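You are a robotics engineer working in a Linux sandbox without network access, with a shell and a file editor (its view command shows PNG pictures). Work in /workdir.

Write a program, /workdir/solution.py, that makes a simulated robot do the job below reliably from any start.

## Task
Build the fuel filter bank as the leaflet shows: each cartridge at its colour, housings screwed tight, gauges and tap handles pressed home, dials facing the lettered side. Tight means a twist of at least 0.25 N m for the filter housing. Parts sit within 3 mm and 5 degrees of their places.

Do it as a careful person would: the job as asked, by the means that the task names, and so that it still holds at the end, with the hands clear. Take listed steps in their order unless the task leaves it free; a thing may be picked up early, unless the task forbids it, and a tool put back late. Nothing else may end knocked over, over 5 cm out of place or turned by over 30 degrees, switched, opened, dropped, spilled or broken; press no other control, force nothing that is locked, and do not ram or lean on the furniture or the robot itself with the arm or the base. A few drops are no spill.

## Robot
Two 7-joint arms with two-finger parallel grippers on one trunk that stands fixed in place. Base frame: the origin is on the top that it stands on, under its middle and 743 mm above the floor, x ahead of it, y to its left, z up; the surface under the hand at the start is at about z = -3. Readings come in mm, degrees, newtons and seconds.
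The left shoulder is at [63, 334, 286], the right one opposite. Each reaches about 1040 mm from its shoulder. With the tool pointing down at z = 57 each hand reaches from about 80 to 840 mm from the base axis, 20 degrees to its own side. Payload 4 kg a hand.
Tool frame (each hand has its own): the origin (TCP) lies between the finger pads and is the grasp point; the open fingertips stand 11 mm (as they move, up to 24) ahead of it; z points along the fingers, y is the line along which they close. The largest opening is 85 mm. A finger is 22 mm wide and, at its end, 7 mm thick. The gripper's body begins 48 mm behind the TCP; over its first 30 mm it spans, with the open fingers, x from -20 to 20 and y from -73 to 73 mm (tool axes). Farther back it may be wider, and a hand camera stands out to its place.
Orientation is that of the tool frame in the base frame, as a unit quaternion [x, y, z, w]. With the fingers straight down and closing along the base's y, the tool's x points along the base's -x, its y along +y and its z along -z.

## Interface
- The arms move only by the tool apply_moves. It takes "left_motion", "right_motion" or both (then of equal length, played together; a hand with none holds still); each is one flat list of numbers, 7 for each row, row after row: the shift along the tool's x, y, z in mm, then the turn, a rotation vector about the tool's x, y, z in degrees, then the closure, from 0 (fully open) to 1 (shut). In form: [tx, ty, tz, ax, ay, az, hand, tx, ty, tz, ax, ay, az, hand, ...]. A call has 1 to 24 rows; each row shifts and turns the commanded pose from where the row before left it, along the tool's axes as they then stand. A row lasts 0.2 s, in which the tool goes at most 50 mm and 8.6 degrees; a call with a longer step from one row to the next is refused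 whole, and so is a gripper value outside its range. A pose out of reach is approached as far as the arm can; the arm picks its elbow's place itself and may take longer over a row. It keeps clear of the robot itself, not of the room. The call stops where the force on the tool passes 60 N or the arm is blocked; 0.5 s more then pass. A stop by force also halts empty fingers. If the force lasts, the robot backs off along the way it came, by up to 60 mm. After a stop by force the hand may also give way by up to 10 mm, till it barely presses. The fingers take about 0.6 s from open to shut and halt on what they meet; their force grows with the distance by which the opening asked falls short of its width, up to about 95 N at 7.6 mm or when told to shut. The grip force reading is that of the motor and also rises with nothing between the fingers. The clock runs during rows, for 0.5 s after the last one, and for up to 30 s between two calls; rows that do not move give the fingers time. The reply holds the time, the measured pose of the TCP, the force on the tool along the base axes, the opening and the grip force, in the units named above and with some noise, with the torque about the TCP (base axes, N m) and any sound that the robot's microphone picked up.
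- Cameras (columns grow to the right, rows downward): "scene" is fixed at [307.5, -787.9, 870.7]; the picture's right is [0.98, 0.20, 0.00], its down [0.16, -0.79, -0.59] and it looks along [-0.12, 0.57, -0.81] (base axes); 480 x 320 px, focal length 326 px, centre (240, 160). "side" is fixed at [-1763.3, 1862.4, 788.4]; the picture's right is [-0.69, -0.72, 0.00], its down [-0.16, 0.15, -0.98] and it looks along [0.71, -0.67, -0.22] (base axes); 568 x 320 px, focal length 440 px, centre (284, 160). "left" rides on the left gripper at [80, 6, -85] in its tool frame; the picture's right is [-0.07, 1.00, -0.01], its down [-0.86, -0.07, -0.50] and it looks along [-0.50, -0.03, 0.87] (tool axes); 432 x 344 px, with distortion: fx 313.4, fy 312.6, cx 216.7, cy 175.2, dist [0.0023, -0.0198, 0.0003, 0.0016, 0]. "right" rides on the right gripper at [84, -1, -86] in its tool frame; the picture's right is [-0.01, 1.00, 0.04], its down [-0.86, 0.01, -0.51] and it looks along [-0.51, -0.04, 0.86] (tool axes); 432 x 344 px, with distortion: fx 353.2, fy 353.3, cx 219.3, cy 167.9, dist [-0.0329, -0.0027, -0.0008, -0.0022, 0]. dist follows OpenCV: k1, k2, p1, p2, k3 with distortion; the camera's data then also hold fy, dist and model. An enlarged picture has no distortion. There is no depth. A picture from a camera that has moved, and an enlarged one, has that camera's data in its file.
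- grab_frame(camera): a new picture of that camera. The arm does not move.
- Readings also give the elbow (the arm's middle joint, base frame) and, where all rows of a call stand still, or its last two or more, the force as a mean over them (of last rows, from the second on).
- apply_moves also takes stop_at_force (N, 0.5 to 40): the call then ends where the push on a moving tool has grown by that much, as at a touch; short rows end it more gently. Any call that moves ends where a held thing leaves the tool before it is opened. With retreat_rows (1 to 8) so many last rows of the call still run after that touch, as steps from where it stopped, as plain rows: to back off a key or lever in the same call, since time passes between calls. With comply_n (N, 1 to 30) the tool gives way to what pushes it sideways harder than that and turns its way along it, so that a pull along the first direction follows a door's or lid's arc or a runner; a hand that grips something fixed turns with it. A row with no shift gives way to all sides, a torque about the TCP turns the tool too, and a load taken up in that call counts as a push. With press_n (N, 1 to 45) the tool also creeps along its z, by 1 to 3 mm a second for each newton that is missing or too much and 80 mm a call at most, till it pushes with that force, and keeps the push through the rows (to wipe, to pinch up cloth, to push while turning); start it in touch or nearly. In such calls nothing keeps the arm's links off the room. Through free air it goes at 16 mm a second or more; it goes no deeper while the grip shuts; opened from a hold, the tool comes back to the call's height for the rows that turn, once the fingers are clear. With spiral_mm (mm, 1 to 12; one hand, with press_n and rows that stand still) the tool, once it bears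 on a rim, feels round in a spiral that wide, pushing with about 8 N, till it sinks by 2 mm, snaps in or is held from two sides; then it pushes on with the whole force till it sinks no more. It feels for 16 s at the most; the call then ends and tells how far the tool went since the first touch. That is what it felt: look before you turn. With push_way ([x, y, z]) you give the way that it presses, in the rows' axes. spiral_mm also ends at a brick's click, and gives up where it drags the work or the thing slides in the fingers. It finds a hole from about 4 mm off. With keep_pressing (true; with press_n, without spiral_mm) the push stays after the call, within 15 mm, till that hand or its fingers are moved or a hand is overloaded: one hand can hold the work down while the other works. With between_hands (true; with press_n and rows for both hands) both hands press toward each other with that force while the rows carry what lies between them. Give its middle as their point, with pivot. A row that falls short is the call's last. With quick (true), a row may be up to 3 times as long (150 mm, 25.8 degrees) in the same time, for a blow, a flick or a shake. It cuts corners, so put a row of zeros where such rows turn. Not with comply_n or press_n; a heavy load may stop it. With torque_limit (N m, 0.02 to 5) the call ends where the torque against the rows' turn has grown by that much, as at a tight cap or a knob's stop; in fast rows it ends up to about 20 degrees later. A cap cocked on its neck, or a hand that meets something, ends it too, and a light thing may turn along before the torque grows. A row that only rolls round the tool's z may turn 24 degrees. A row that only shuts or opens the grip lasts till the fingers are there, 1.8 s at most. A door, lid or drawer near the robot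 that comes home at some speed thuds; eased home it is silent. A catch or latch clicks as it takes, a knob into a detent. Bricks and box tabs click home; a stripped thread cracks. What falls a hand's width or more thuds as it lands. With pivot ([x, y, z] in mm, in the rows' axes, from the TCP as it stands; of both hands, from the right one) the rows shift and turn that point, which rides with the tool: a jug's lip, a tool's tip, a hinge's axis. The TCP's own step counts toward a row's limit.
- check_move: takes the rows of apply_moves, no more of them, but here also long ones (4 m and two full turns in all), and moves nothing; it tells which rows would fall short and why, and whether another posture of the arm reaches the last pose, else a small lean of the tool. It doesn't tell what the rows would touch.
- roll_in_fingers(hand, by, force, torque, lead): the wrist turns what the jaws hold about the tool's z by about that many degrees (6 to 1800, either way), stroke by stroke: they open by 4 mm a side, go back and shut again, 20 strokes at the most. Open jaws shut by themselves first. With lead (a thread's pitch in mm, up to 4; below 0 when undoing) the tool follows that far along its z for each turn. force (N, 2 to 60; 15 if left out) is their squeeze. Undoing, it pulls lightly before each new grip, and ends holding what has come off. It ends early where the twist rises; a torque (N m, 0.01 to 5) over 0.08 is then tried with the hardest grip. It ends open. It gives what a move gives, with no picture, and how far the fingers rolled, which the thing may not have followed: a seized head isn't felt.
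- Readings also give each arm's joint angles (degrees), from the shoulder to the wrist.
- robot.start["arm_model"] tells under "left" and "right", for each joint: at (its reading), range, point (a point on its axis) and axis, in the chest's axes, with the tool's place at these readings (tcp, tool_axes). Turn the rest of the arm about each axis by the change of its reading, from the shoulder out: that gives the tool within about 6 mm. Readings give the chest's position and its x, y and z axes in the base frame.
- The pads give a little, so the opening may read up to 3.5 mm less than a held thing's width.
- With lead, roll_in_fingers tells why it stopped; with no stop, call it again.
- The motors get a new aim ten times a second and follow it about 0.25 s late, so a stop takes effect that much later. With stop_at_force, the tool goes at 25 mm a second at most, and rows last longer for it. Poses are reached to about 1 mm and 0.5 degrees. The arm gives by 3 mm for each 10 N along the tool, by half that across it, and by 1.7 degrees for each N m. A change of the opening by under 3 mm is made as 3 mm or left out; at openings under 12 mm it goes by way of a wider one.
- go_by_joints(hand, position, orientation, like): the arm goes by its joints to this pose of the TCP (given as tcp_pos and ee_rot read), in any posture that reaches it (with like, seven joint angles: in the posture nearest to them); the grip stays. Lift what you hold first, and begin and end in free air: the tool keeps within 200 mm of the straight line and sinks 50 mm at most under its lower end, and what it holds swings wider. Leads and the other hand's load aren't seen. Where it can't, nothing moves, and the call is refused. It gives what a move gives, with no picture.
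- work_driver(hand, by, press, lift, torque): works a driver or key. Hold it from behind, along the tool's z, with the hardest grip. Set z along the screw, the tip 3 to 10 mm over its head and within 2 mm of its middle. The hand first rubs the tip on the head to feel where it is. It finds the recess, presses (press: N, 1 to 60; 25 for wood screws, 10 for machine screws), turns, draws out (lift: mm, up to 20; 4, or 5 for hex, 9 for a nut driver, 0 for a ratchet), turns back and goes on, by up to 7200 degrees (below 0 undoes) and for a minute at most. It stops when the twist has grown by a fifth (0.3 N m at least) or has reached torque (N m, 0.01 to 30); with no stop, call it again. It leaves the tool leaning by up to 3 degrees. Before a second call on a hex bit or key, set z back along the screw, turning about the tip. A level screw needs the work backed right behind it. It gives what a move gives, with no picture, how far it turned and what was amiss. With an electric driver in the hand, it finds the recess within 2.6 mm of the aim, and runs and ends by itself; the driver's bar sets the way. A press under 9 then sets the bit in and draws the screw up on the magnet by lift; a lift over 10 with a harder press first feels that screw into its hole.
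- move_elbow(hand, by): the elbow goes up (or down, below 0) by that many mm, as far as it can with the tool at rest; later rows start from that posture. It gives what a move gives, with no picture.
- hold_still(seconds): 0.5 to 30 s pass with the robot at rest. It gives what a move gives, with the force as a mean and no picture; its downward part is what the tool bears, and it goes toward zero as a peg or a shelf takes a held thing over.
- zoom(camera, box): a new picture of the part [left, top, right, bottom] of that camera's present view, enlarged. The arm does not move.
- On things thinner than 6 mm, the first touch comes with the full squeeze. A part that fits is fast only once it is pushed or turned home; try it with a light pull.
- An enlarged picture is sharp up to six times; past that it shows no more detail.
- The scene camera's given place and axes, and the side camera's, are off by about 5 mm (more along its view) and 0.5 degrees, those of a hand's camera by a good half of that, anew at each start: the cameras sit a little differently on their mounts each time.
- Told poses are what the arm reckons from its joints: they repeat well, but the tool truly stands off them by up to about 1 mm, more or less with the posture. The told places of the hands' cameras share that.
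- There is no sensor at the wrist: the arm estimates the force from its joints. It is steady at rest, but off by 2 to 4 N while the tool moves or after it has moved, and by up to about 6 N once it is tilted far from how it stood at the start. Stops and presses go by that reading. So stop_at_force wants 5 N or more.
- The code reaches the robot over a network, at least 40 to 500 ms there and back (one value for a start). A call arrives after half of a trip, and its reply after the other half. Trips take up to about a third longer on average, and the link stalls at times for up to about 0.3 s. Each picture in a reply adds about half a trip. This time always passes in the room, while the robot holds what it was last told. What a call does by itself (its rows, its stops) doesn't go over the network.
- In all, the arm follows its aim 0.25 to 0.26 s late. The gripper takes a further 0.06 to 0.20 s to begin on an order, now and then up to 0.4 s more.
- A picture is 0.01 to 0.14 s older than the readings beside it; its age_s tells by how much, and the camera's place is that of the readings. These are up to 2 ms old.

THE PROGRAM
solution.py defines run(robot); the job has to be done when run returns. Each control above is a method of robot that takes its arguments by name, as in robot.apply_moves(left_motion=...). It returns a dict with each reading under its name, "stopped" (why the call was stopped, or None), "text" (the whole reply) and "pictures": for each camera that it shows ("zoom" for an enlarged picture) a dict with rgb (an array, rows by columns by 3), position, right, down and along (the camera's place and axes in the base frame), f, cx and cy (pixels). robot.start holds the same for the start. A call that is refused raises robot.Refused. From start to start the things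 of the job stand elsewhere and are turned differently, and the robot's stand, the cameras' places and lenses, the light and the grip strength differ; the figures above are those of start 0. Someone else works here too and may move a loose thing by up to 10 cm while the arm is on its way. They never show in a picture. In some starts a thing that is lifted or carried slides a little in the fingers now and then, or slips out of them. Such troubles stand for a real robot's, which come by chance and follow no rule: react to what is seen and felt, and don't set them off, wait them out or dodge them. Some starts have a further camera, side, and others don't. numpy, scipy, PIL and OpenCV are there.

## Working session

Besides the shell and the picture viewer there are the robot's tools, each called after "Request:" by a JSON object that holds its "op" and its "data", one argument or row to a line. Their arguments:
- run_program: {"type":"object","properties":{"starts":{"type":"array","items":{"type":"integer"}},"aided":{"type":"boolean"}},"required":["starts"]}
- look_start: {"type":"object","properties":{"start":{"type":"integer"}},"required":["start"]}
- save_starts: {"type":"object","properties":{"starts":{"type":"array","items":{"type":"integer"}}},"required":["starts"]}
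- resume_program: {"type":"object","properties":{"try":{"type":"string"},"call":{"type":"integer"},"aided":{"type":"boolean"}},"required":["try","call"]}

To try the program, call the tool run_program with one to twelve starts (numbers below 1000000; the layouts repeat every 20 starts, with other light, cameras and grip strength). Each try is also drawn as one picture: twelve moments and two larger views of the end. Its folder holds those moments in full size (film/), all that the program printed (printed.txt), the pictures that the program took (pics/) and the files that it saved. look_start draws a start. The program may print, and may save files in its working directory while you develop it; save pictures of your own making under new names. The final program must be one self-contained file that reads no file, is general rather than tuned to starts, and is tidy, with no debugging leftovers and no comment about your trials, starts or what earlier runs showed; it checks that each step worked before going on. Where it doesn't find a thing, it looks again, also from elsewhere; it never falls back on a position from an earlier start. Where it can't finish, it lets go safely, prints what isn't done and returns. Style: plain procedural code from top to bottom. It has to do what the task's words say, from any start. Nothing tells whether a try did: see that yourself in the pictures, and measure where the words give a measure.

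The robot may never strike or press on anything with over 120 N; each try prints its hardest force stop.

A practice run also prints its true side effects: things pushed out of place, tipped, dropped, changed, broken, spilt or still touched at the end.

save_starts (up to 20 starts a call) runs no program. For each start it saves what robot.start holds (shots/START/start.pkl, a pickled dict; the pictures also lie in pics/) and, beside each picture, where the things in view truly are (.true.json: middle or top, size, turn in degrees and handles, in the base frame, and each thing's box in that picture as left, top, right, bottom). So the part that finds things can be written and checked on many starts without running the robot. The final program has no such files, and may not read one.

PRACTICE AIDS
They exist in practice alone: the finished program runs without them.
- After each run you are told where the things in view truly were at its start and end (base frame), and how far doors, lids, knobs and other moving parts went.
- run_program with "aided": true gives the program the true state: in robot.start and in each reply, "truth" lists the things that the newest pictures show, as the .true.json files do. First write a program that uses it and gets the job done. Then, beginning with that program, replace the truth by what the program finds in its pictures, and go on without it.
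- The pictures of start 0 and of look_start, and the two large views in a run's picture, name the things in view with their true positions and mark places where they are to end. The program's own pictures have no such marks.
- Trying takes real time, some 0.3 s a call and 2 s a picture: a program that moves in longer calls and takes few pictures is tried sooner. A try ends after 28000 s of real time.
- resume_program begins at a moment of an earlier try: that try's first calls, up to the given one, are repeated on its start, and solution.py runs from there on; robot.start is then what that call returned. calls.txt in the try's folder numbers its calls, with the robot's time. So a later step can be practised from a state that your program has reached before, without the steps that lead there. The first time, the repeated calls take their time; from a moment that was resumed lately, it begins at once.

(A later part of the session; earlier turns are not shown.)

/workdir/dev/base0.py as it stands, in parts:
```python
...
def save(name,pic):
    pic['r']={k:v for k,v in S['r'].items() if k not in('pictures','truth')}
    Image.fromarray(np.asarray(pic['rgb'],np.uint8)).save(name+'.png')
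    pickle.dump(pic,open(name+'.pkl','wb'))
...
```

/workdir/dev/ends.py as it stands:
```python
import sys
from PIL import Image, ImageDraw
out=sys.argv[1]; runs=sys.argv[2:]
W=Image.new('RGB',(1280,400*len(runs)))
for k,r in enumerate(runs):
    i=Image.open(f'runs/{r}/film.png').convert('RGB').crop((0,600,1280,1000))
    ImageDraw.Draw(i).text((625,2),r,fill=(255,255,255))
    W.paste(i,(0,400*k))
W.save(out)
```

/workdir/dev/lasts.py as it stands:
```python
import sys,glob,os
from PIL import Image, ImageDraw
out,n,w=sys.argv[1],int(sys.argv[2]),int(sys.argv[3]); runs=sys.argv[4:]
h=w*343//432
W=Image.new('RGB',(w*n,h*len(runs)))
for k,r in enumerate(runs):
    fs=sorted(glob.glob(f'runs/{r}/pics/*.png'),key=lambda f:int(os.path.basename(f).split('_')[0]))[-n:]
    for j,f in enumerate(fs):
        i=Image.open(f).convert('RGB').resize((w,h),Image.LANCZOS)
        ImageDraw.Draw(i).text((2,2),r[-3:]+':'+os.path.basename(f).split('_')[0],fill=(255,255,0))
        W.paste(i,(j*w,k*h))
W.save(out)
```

View /tmp/l.png

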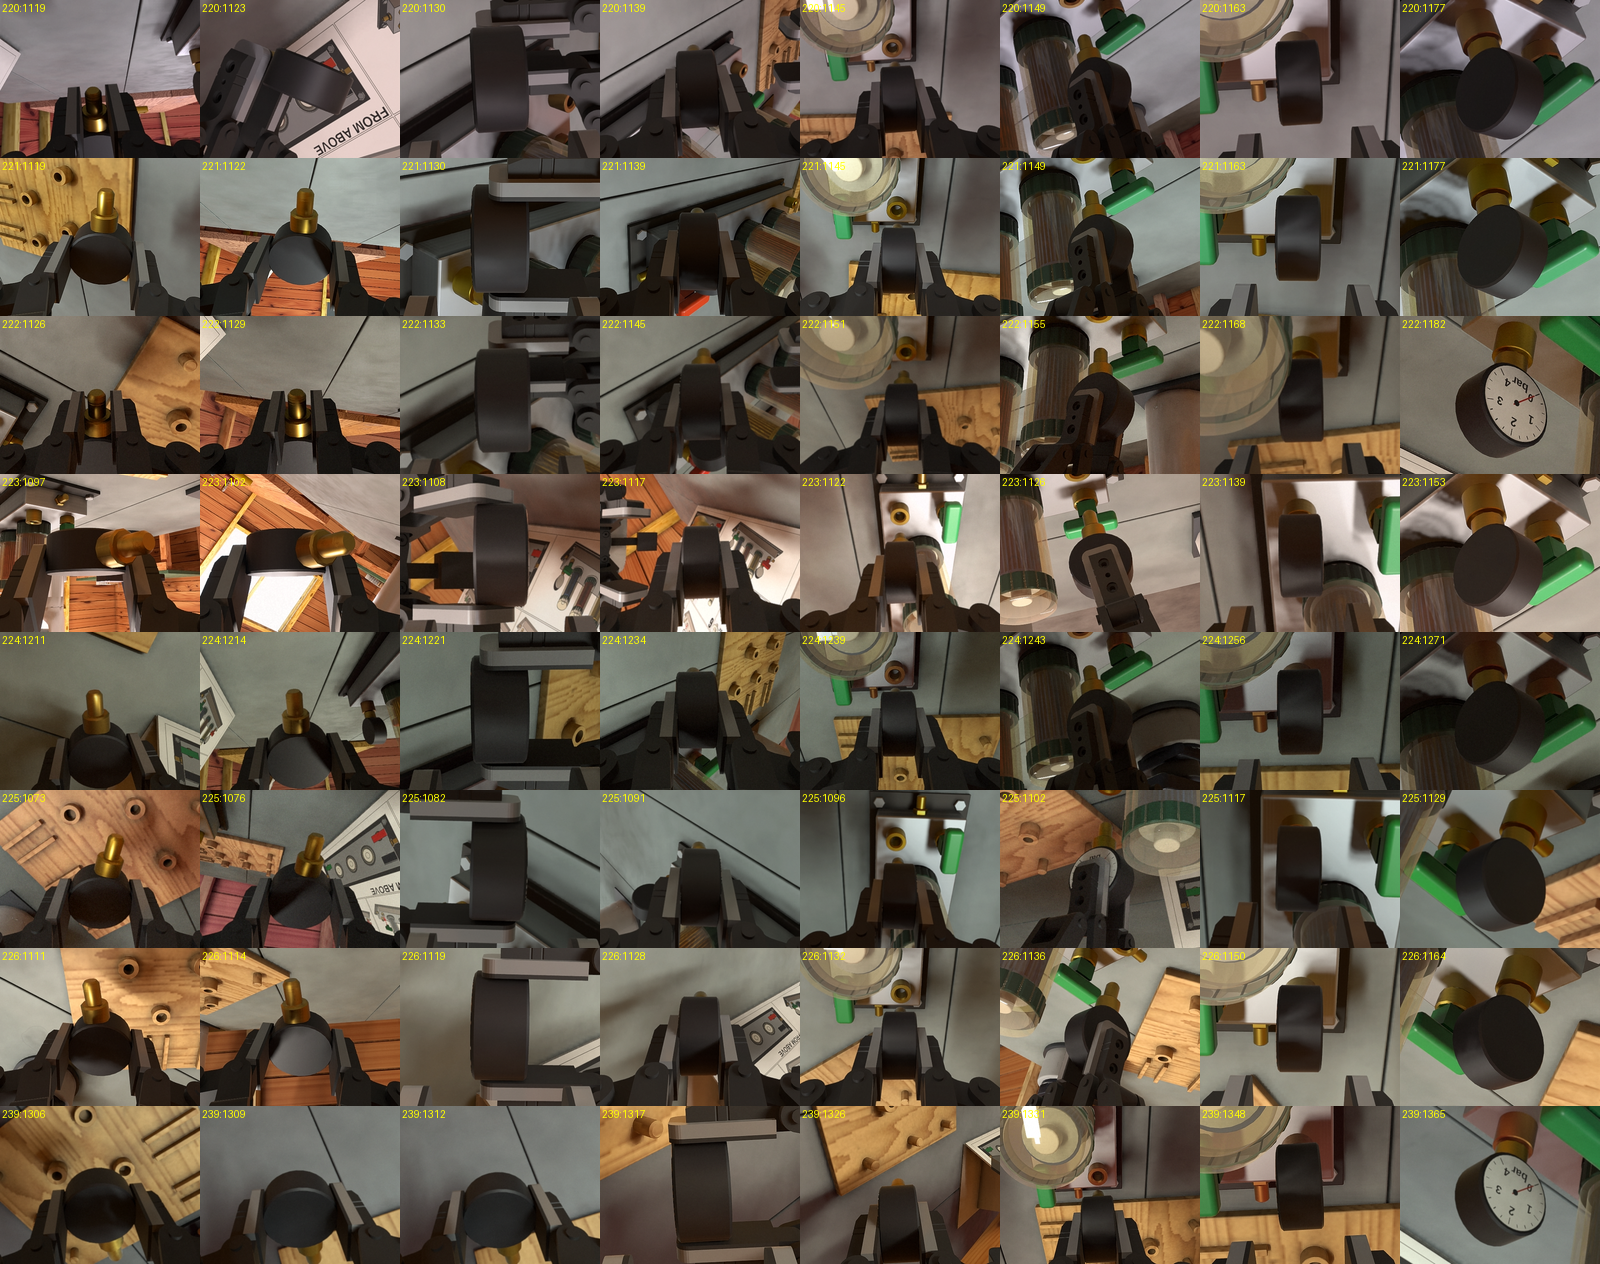

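Request:
{"op": "run_program", "data": {
  "starts": [227,228,229,230,231,232,233,234]
}}

```text
start 227: the program ran to its end; ended at 2153 s after 1044 calls; force stops 0; side effects: none; picture: runs/061_start227/film.png
truly, at the start (base frame, mm): seal ring middle [191.0, -311.0, 21.0], turned -77.0 degrees; core tube middle [386.0, -273.0, 47.0], turned -178.0 degrees; coarse cartridge middle [235.0, 350.0, 36.0], turned -157.0 degrees; end plug middle [158.0, -254.0, 14.0], turned 69.0 degrees; seal ring middle [219.0, -382.0, 21.0], turned -67.0 degrees; core tube middle [421.0, -327.0, 47.0], turned -35.0 degrees; medium cartridge middle [340.0, 239.0, 36.0], turned -108.0 degrees; end plug middle [209.0, -106.0, 14.0], turned -133.0 degrees; seal ring middle [244.0, -465.0, 21.0], turned -52.0 degrees; core tube middle [410.0, -404.0, 47.0], turned 23.0 degrees; fine cartridge middle [329.0, 319.0, 36.0], turned -46.0 degrees; end plug middle [410.0, -165.0, 14.0], turned 152.0 degrees; filter housing middle [225.0, 482.0, 26.0], turned -82.0 degrees; filter housing middle [447.0, 436.0, 26.0], turned -146.0 degrees; filter housing middle [418.0, 128.0, 26.0], turned 44.0 degrees; pressure gauge middle [560.0, -278.0, 10.0], turned 137.0 degrees
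truly, at the end (base frame, mm): coarse cartridge middle [283.0, 90.0, 90.0], turned -115.0 degrees; end plug middle [291.0, 5.0, 128.0], turned 62.0 degrees; medium cartridge middle [291.0, 5.0, 90.0], turned -63.0 degrees; end plug middle [283.0, 89.0, 128.0], turned -87.0 degrees; seal ring middle [299.0, -80.0, 39.0], turned 82.0 degrees; fine cartridge middle [299.0, -79.0, 90.0], turned 10.0 degrees; end plug middle [300.0, -79.0, 128.0], turned 156.0 degrees; filter housing middle [299.0, -80.0, 96.0], turned 107.0 degrees; filter housing middle [291.0, 5.0, 96.0], turned 124.0 degrees; filter housing middle [283.0, 89.0, 96.0], turned 119.0 degrees; pressure gauge middle [304.0, 154.0, 75.0], turned -84.0 degrees; red tap handle middle [251.0, 149.0, 64.0], turned 95.0 degrees; pressure gauge middle [331.0, -140.0, 75.0], turned -85.0 degrees; green tap handle middle [278.0, -145.0, 64.0], turned -85.0 degrees; filter parts board middle [308.0, -360.0, 15.0], turned -72.0 degrees
Setback with a plug: the right hand missed the plug.
Setback with a plug: a part is no longer where it was.
Setback with a plug: a part lies otherwise than it seemed.
The filter bank is built.

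start 228: the program ran to its end; ended at 2086 s after 1079 calls; force stops 0; side effects: none; picture: runs/061_start228/film.png
truly, at the start (base frame, mm): seal ring middle [178.0, -240.0, 15.0], turned -74.0 degrees; core tube middle [344.0, -198.0, 40.0], turned -48.0 degrees; coarse cartridge middle [154.0, 498.0, 30.0], turned -96.0 degrees; end plug middle [458.0, -442.0, 9.0], turned -36.0 degrees; core tube middle [361.0, -259.0, 40.0], turned -143.0 degrees; medium cartridge middle [353.0, 344.0, 30.0], turned 176.0 degrees; core tube middle [402.0, -330.0, 40.0], turned -4.0 degrees; fine cartridge middle [411.0, 218.0, 30.0], turned 94.0 degrees; end plug middle [446.0, -39.0, 9.0], turned -114.0 degrees; filter housing middle [467.0, 454.0, 48.0], turned -82.0 degrees; filter housing middle [489.0, 258.0, 20.0], turned 86.0 degrees; filter housing middle [394.0, 104.0, 20.0], turned 83.0 degrees; pressure gauge middle [513.0, -307.0, 5.0], turned 22.0 degrees; red tap handle middle [165.0, 331.0, 3.0], turned 116.0 degrees; pressure gauge middle [355.0, -392.0, 13.0], turned 57.0 degrees; green tap handle middle [183.0, 184.0, 3.0], turned -176.0 degrees
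truly, at the end (base frame, mm): seal ring middle [295.0, -15.0, 33.0], turned -71.0 degrees; core tube middle [306.0, 147.0, 82.0], turned 56.0 degrees; coarse cartridge middle [306.0, 147.0, 82.0], turned -155.0 degrees; end plug middle [301.0, 67.0, 118.0], turned 108.0 degrees; core tube middle [301.0, 66.0, 82.0], turned -66.0 degrees; medium cartridge middle [300.0, 66.0, 82.0], turned -173.0 degrees; end plug middle [296.0, -15.0, 118.0], turned 88.0 degrees; seal ring middle [306.0, 148.0, 33.0], turned 52.0 degrees; core tube middle [295.0, -15.0, 82.0], turned 93.0 degrees; fine cartridge middle [296.0, -15.0, 82.0], turned 5.0 degrees; end plug middle [306.0, 147.0, 118.0], turned -134.0 degrees; filter housing middle [306.0, 148.0, 88.0], turned 68.0 degrees; filter housing middle [300.0, 66.0, 88.0], turned 63.0 degrees; filter housing middle [295.0, -16.0, 88.0], turned 22.0 degrees; pressure gauge middle [335.0, 207.0, 67.0], turned -93.0 degrees; red tap handle middle [283.0, 210.0, 57.0], turned 86.0 degrees
Setback with a ring: the left arm was stopped (stopped in row 5 (left hand): the held thing left the tool; the commanded pose is now the measured one).
Setback with a handle: the left hand missed the handle.
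The filter bank is built.

start 229: the program ran to its end; ended at 2462 s after 1021 calls; force stops 0; side effects: none; picture: runs/061_start229/film.png
truly, at the start (base frame, mm): seal ring middle [251.0, -248.0, 11.0], turned 82.0 degrees; core tube middle [407.0, -296.0, 34.0], turned 134.0 degrees; coarse cartridge middle [238.0, 532.0, 25.0], turned 3.0 degrees; end plug middle [124.0, -139.0, 5.0], turned 158.0 degrees; seal ring middle [234.0, -314.0, 11.0], turned -96.0 degrees; core tube middle [405.0, -371.0, 34.0], turned 21.0 degrees; medium cartridge middle [315.0, 244.0, 25.0], turned -162.0 degrees; end plug middle [185.0, -129.0, 5.0], turned 148.0 degrees; seal ring middle [213.0, -381.0, 11.0], turned -95.0 degrees; core tube middle [360.0, -411.0, 34.0], turned -137.0 degrees; fine cartridge middle [178.0, 242.0, 25.0], turned -11.0 degrees; end plug middle [327.0, -185.0, 5.0], turned -61.0 degrees; filter housing middle [361.0, 402.0, 16.0], turned 88.0 degrees; filter housing middle [467.0, 301.0, 16.0], turned 9.0 degrees; filter housing middle [416.0, 233.0, 42.0], turned -98.0 degrees; pressure gauge middle [408.0, -210.0, 2.0], turned -128.0 degrees
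truly, at the end (base frame, mm): seal ring middle [265.0, 92.0, 28.0], turned 159.0 degrees; core tube middle [265.0, 91.0, 73.0], turned -116.0 degrees; coarse cartridge middle [265.0, 92.0, 73.0], turned -3.0 degrees; end plug middle [254.0, -61.0, 107.0], turned -140.0 degrees; seal ring middle [259.0, 15.0, 28.0], turned 21.0 degrees; core tube middle [260.0, 15.0, 73.0], turned 151.0 degrees; medium cartridge middle [260.0, 16.0, 73.0], turned -149.0 degrees; end plug middle [265.0, 91.0, 107.0], turned 141.0 degrees; seal ring middle [254.0, -61.0, 28.0], turned 14.0 degrees; core tube middle [254.0, -60.0, 73.0], turned -12.0 degrees; fine cartridge middle [254.0, -61.0, 73.0], turned 7.0 degrees; end plug middle [260.0, 15.0, 107.0], turned -13.0 degrees; filter housing middle [254.0, -60.0, 78.0], turned -167.0 degrees; filter housing middle [259.0, 16.0, 78.0], turned -164.0 degrees; filter housing middle [265.0, 91.0, 78.0], turned -137.0 degrees; pressure gauge middle [293.0, 146.0, 59.0], turned -93.0 degrees
Setback with a gauge: the left hand missed the gauge.
Setback with a gauge: a part is no longer where it was.
The filter bank is built.

start 230: the program ran to its end; ended at 2395 s after 1099 calls; force stops 0; side effects: none; picture: runs/061_start230/film.png
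truly, at the start (base frame, mm): seal ring middle [192.0, -142.0, 19.0], turned 109.0 degrees; core tube middle [366.0, -134.0, 44.0], turned 87.0 degrees; coarse cartridge middle [219.0, 487.0, 34.0], turned 16.0 degrees; end plug middle [355.0, -265.0, 23.0], turned 139.0 degrees; seal ring middle [207.0, -210.0, 19.0], turned -77.0 degrees; core tube middle [371.0, -200.0, 44.0], turned 161.0 degrees; medium cartridge middle [359.0, 333.0, 34.0], turned -3.0 degrees; end plug middle [400.0, 129.0, 13.0], turned -72.0 degrees; seal ring middle [215.0, -290.0, 19.0], turned 83.0 degrees; core tube middle [394.0, -288.0, 44.0], turned 47.0 degrees; fine cartridge middle [356.0, 465.0, 34.0], turned -59.0 degrees; end plug middle [428.0, -7.0, 13.0], turned 18.0 degrees; filter housing middle [348.0, 560.0, 25.0], turned 51.0 degrees; filter housing middle [486.0, 469.0, 25.0], turned -30.0 degrees; filter housing middle [396.0, 216.0, 25.0], turned 48.0 degrees; pressure gauge middle [424.0, -163.0, 16.0], turned 84.0 degrees
truly, at the end (base frame, mm): core tube middle [249.0, 235.0, 86.0], turned 174.0 degrees; coarse cartridge middle [248.0, 235.0, 86.0], turned 9.0 degrees; core tube middle [255.0, 154.0, 86.0], turned -177.0 degrees; medium cartridge middle [255.0, 154.0, 86.0], turned -112.0 degrees; end plug middle [255.0, 155.0, 122.0], turned -13.0 degrees; seal ring middle [261.0, 74.0, 37.0], turned -161.0 degrees; core tube middle [261.0, 73.0, 86.0], turned 88.0 degrees; fine cartridge middle [261.0, 73.0, 86.0], turned -66.0 degrees; end plug middle [249.0, 235.0, 122.0], turned 62.0 degrees; filter housing middle [255.0, 154.0, 92.0], turned 6.0 degrees; filter housing middle [261.0, 73.0, 92.0], turned -8.0 degrees; filter housing middle [249.0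, 235.0, 92.0], turned 4.0 degrees; pressure gauge middle [270.0, 297.0, 71.0], turned -85.0 degrees; red tap handle middle [219.0, 293.0, 61.0], turned -85.0 degrees; pressure gauge middle [291.0, 14.0, 71.0], turned -86.0 degrees; green tap handle middle [240.0, 11.0, 61.0], turned 94.0 degrees
Setback with a handle: the right arm has no clear way.
The filter bank is built.

start 231: the program ran to its end; ended at 2110 s after 1117 calls; force stops 0; side effects: none; picture: runs/061_start231/film.png
truly, at the start (base frame, mm): seal ring middle [109.0, -652.0, 13.0], turned -56.0 degrees; core tube middle [253.0, -553.0, 38.0], turned -125.0 degrees; coarse cartridge middle [398.0, -213.0, 28.0], turned -132.0 degrees; end plug middle [327.0, -302.0, 7.0], turned 66.0 degrees; seal ring middle [137.0, -724.0, 13.0], turned -76.0 degrees; core tube middle [319.0, -645.0, 38.0], turned 137.0 degrees; medium cartridge middle [271.0, 130.0, 28.0], turned 37.0 degrees; end plug middle [223.0, -538.0, 7.0], turned 33.0 degrees; seal ring middle [171.0, -787.0, 13.0], turned 94.0 degrees; core tube middle [329.0, -726.0, 38.0], turned 177.0 degrees; fine cartridge middle [236.0, 1.0, 28.0], turned -34.0 degrees; end plug middle [429.0, -832.0, 7.0], turned -97.0 degrees; filter housing middle [435.0, 118.0, 19.0], turned 21.0 degrees; filter housing middle [386.0, 17.0, 19.0], turned 178.0 degrees; filter housing middle [439.0, -92.0, 19.0], turned 17.0 degrees; pressure gauge middle [490.0, -654.0, 3.0], turned 157.0 degrees
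truly, at the end (base frame, mm): seal ring middle [265.0, -421.0, 31.0], turned -80.0 degrees; coarse cartridge middle [262.0, -260.0, 79.0], turned -135.0 degrees; end plug middle [265.0, -422.0, 115.0], turned 75.0 degrees; seal ring middle [264.0, -341.0, 31.0], turned 15.0 degrees; medium cartridge middle [263.0, -341.0, 79.0], turned 39.0 degrees; end plug middle [262.0, -260.0, 115.0], turned 106.0 degrees; seal ring middle [261.0, -261.0, 31.0], turned -162.0 degrees; core tube middle [265.0, -422.0, 79.0], turned -113.0 degrees; fine cartridge middle [265.0, -421.0, 79.0], turned -167.0 degrees; end plug middle [263.0, -341.0, 115.0], turned -20.0 degrees; filter housing middle [262.0, -260.0, 85.0], turned 30.0 degrees; filter housing middle [263.0, -341.0, 85.0], turned 30.0 degrees; filter housing middle [265.0, -422.0, 85.0], turned 18.0 degrees; pressure gauge middle [292.0, -481.0, 65.0], turned -89.0 degrees; red tap handle middle [235.0, -201.0, 54.0], turned 91.0 degrees; pressure gauge middle [286.0, -200.0, 65.0], turned -89.0 degrees
The filter bank is built.

start 232: the program ran to its end; ended at 2034 s after 1035 calls; force stops 0; side effects: none; picture: runs/061_start232/film.png
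truly, at the start (base frame, mm): seal ring middle [300.0, -303.0, 19.0], turned -103.0 degrees; core tube middle [494.0, -316.0, 42.0], turned -72.0 degrees; coarse cartridge middle [343.0, 211.0, 33.0], turned -43.0 degrees; end plug middle [191.0, -212.0, 12.0], turned -22.0 degrees; seal ring middle [297.0, -378.0, 19.0], turned 76.0 degrees; core tube middle [479.0, -377.0, 42.0], turned 139.0 degrees; medium cartridge middle [250.0, 341.0, 33.0], turned 99.0 degrees; end plug middle [187.0, -306.0, 12.0], turned -52.0 degrees; seal ring middle [286.0, -446.0, 19.0], turned 72.0 degrees; core tube middle [454.0, -448.0, 42.0], turned -144.0 degrees; fine cartridge middle [360.0, 274.0, 33.0], turned 154.0 degrees; end plug middle [467.0, -246.0, 12.0], turned -102.0 degrees; filter housing middle [521.0, 397.0, 24.0], turned -51.0 degrees; filter housing middle [450.0, 251.0, 24.0], turned -138.0 degrees; filter housing middle [379.0, 114.0, 24.0], turned -117.0 degrees; pressure gauge middle [425.0, -285.0, 19.0], turned -64.0 degrees
truly, at the end (base frame, mm): seal ring middle [280.0, 3.0, 36.0], turned -39.0 degrees; core tube middle [280.0, 3.0, 82.0], turned 37.0 degrees; coarse cartridge middle [280.0, 3.0, 82.0], turned -100.0 degrees; end plug middle [280.0, 3.0, 117.0], turned 36.0 degrees; seal ring middle [287.0, -75.0, 36.0], turned 112.0 degrees; core tube middle [287.0, -75.0, 82.0], turned -103.0 degrees; medium cartridge middle [287.0, -75.0, 82.0], turned -7.0 degrees; end plug middle [294.0, -153.0, 117.0], turned -65.0 degrees; seal ring middle [295.0, -152.0, 36.0], turned 141.0 degrees; core tube middle [294.0, -153.0, 82.0], turned -15.0 degrees; fine cartridge middle [294.0, -153.0, 82.0], turned -160.0 degrees; end plug middle [288.0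, -74.0, 117.0], turned -3.0 degrees; filter housing middle [294.0, -152.0, 88.0], turned -28.0 degrees; filter housing middle [287.0, -75.0, 88.0], turned 160.0 degrees; filter housing middle [280.0, 3.0, 88.0], turned 164.0 degrees; pressure gauge middle [300.0, 63.0, 68.0], turned -85.0 degrees
The filter bank is built.

start 233: the program ran to its end; ended at 2331 s after 1165 calls; force stops 0; side effects: none; picture: runs/061_start233/film.png
truly, at the start (base frame, mm): seal ring middle [235.0, -239.0, 12.0], turned -88.0 degrees; core tube middle [414.0, -253.0, 35.0], turned -92.0 degrees; coarse cartridge middle [176.0, 146.0, 26.0], turned -87.0 degrees; end plug middle [178.0, -25.0, 6.0], turned 102.0 degrees; seal ring middle [230.0, -303.0, 12.0], turned 87.0 degrees; core tube middle [422.0, -314.0, 35.0], turned 5.0 degrees; medium cartridge middle [378.0, 212.0, 26.0], turned 118.0 degrees; seal ring middle [221.0, -379.0, 12.0], turned 61.0 degrees; core tube middle [405.0, -370.0, 35.0], turned -128.0 degrees; fine cartridge middle [270.0, 312.0, 26.0], turned -72.0 degrees; end plug middle [136.0, -180.0, 6.0], turned 126.0 degrees; filter housing middle [441.0, 402.0, 17.0], turned -149.0 degrees; filter housing middle [423.0, 277.0, 17.0], turned -64.0 degrees; filter housing middle [409.0, 126.0, 17.0], turned -131.0 degrees; pressure gauge middle [359.0, -317.0, 12.0], turned -125.0 degrees; red tap handle middle [254.0, 234.0, 1.0], turned -63.0 degrees
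truly, at the end (base frame, mm): seal ring middle [275.0, 72.0, 29.0], turned -10.0 degrees; core tube middle [275.0, 71.0, 75.0], turned -37.0 degrees; coarse cartridge middle [274.0, 71.0, 75.0], turned -53.0 degrees; end plug middle [276.0, -6.0, 109.0], turned 159.0 degrees; seal ring middle [275.0, -6.0, 29.0], turned 116.0 degrees; core tube middle [276.0, -6.0, 75.0], turned 80.0 degrees; medium cartridge middle [277.0, -6.0, 75.0], turned 158.0 degrees; end plug middle [278.0, -83.0, 109.0], turned 176.0 degrees; seal ring middle [278.0, -82.0, 29.0], turned 165.0 degrees; core tube middle [278.0, -83.0, 75.0], turned -33.0 degrees; fine cartridge middle [278.0, -83.0, 75.0], turned -168.0 degrees; filter housing middle [276.0, -5.0, 80.0], turned 148.0 degrees; filter housing middle [278.0, -82.0, 80.0], turned -39.0 degrees; filter housing middle [274.0, 71.0, 80.0], turned 148.0 degrees; pressure gauge middle [303.0, -139.0, 61.0], turned -88.0 degrees; red tap handle middle [249.0, 128.0, 51.0], turned 91.0 degrees
Setback with a tube: a part is no longer where it was.
The filter bank is built.

start 234: the program ran to its end; ended at 2395 s after 1136 calls; force stops 0; side effects: none; picture: runs/061_start234/film.png
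truly, at the start (base frame, mm): seal ring middle [298.0, -382.0, 13.0], turned -86.0 degrees; core tube middle [510.0, -373.0, 39.0], turned -1.0 degrees; coarse cartridge middle [196.0, 161.0, 28.0], turned -61.0 degrees; end plug middle [156.0, -351.0, 6.0], turned 101.0 degrees; seal ring middle [303.0, -460.0, 13.0], turned 88.0 degrees; core tube middle [486.0, -440.0, 39.0], turned 0.0 degrees; medium cartridge middle [191.0, -8.0, 28.0], turned 159.0 degrees; end plug middle [368.0, -151.0, 6.0], turned -6.0 degrees; seal ring middle [313.0, -539.0, 13.0], turned -90.0 degrees; core tube middle [516.0, -537.0, 39.0], turned 101.0 degrees; fine cartridge middle [286.0, 381.0, 28.0], turned 81.0 degrees; end plug middle [497.0, -326.0, 16.0], turned 74.0 degrees; filter housing middle [420.0, 325.0, 18.0], turned -23.0 degrees; filter housing middle [363.0, 188.0, 18.0], turned -38.0 degrees; filter housing middle [364.0, 36.0, 18.0], turned 86.0 degrees; pressure gauge middle [546.0, -364.0, 5.0], turned 129.0 degrees
truly, at the end (base frame, mm): seal ring middle [274.0, -8.0, 31.0], turned 26.0 degrees; core tube middle [275.0, -9.0, 82.0], turned 3.0 degrees; coarse cartridge middle [275.0, -9.0, 82.0], turned -26.0 degrees; end plug middle [283.0, -180.0, 120.0], turned 76.0 degrees; seal ring middle [279.0, -93.0, 31.0], turned 141.0 degrees; core tube middle [279.0, -94.0, 82.0], turned 132.0 degrees; medium cartridge middle [279.0, -94.0, 82.0], turned -177.0 degrees; end plug middle [275.0, -8.0, 120.0], turned 45.0 degrees; seal ring middle [283.0, -179.0, 31.0], turned -37.0 degrees; core tube middle [283.0, -179.0, 82.0], turned 164.0 degrees; fine cartridge middle [283.0, -179.0, 82.0], turned 74.0 degrees; end plug middle [279.0, -93.0, 120.0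], turned -168.0 degrees; filter housing middle [279.0, -94.0, 88.0], turned 33.0 degrees; filter housing middle [274.0, -9.0, 88.0], turned 41.0 degrees; filter housing middle [283.0, -179.0, 88.0], turned 15.0 degrees; pressure gauge middle [314.0, -241.0, 67.0], turned -87.0 degrees
Setback with a ring: the right arm was stopped (stopped in row 4 (right hand): the held thing left the tool; the commanded pose is now the measured one).
Setback with a ring: the right arm was stopped (stopped in row 4 (right hand): the held thing left the tool; the commanded pose is now the measured one).
Setback with a plug: a part lies otherwise than it seemed.
The filter bank is built.
```

```bash
cd /workdir; cmp solution.py dev/solution_060.py; python3 dev/ends.py /tmp/e1.png 061_start22{7,8,9} 061_start230; python3 dev/ends.py /tmp/e2.png 061_start23{1,2,3,4}; python3 dev/lasts.py /tmp/l.png 3 220 061_start22{7,8,9} 061_start23{0,1,2,3,4}; python3 - <<'E'
from PIL import Image
a,b=Image.open('/tmp/e1.png'),Image.open('/tmp/e2.png')
w=Image.new('RGB',(2560,1600)); w.paste(a,(0,0)); w.paste(b,(1280,0)); w.resize((1920,1200),Image.LANCZOS).save('/tmp/e.png')
E
```

```text
(no output)
```

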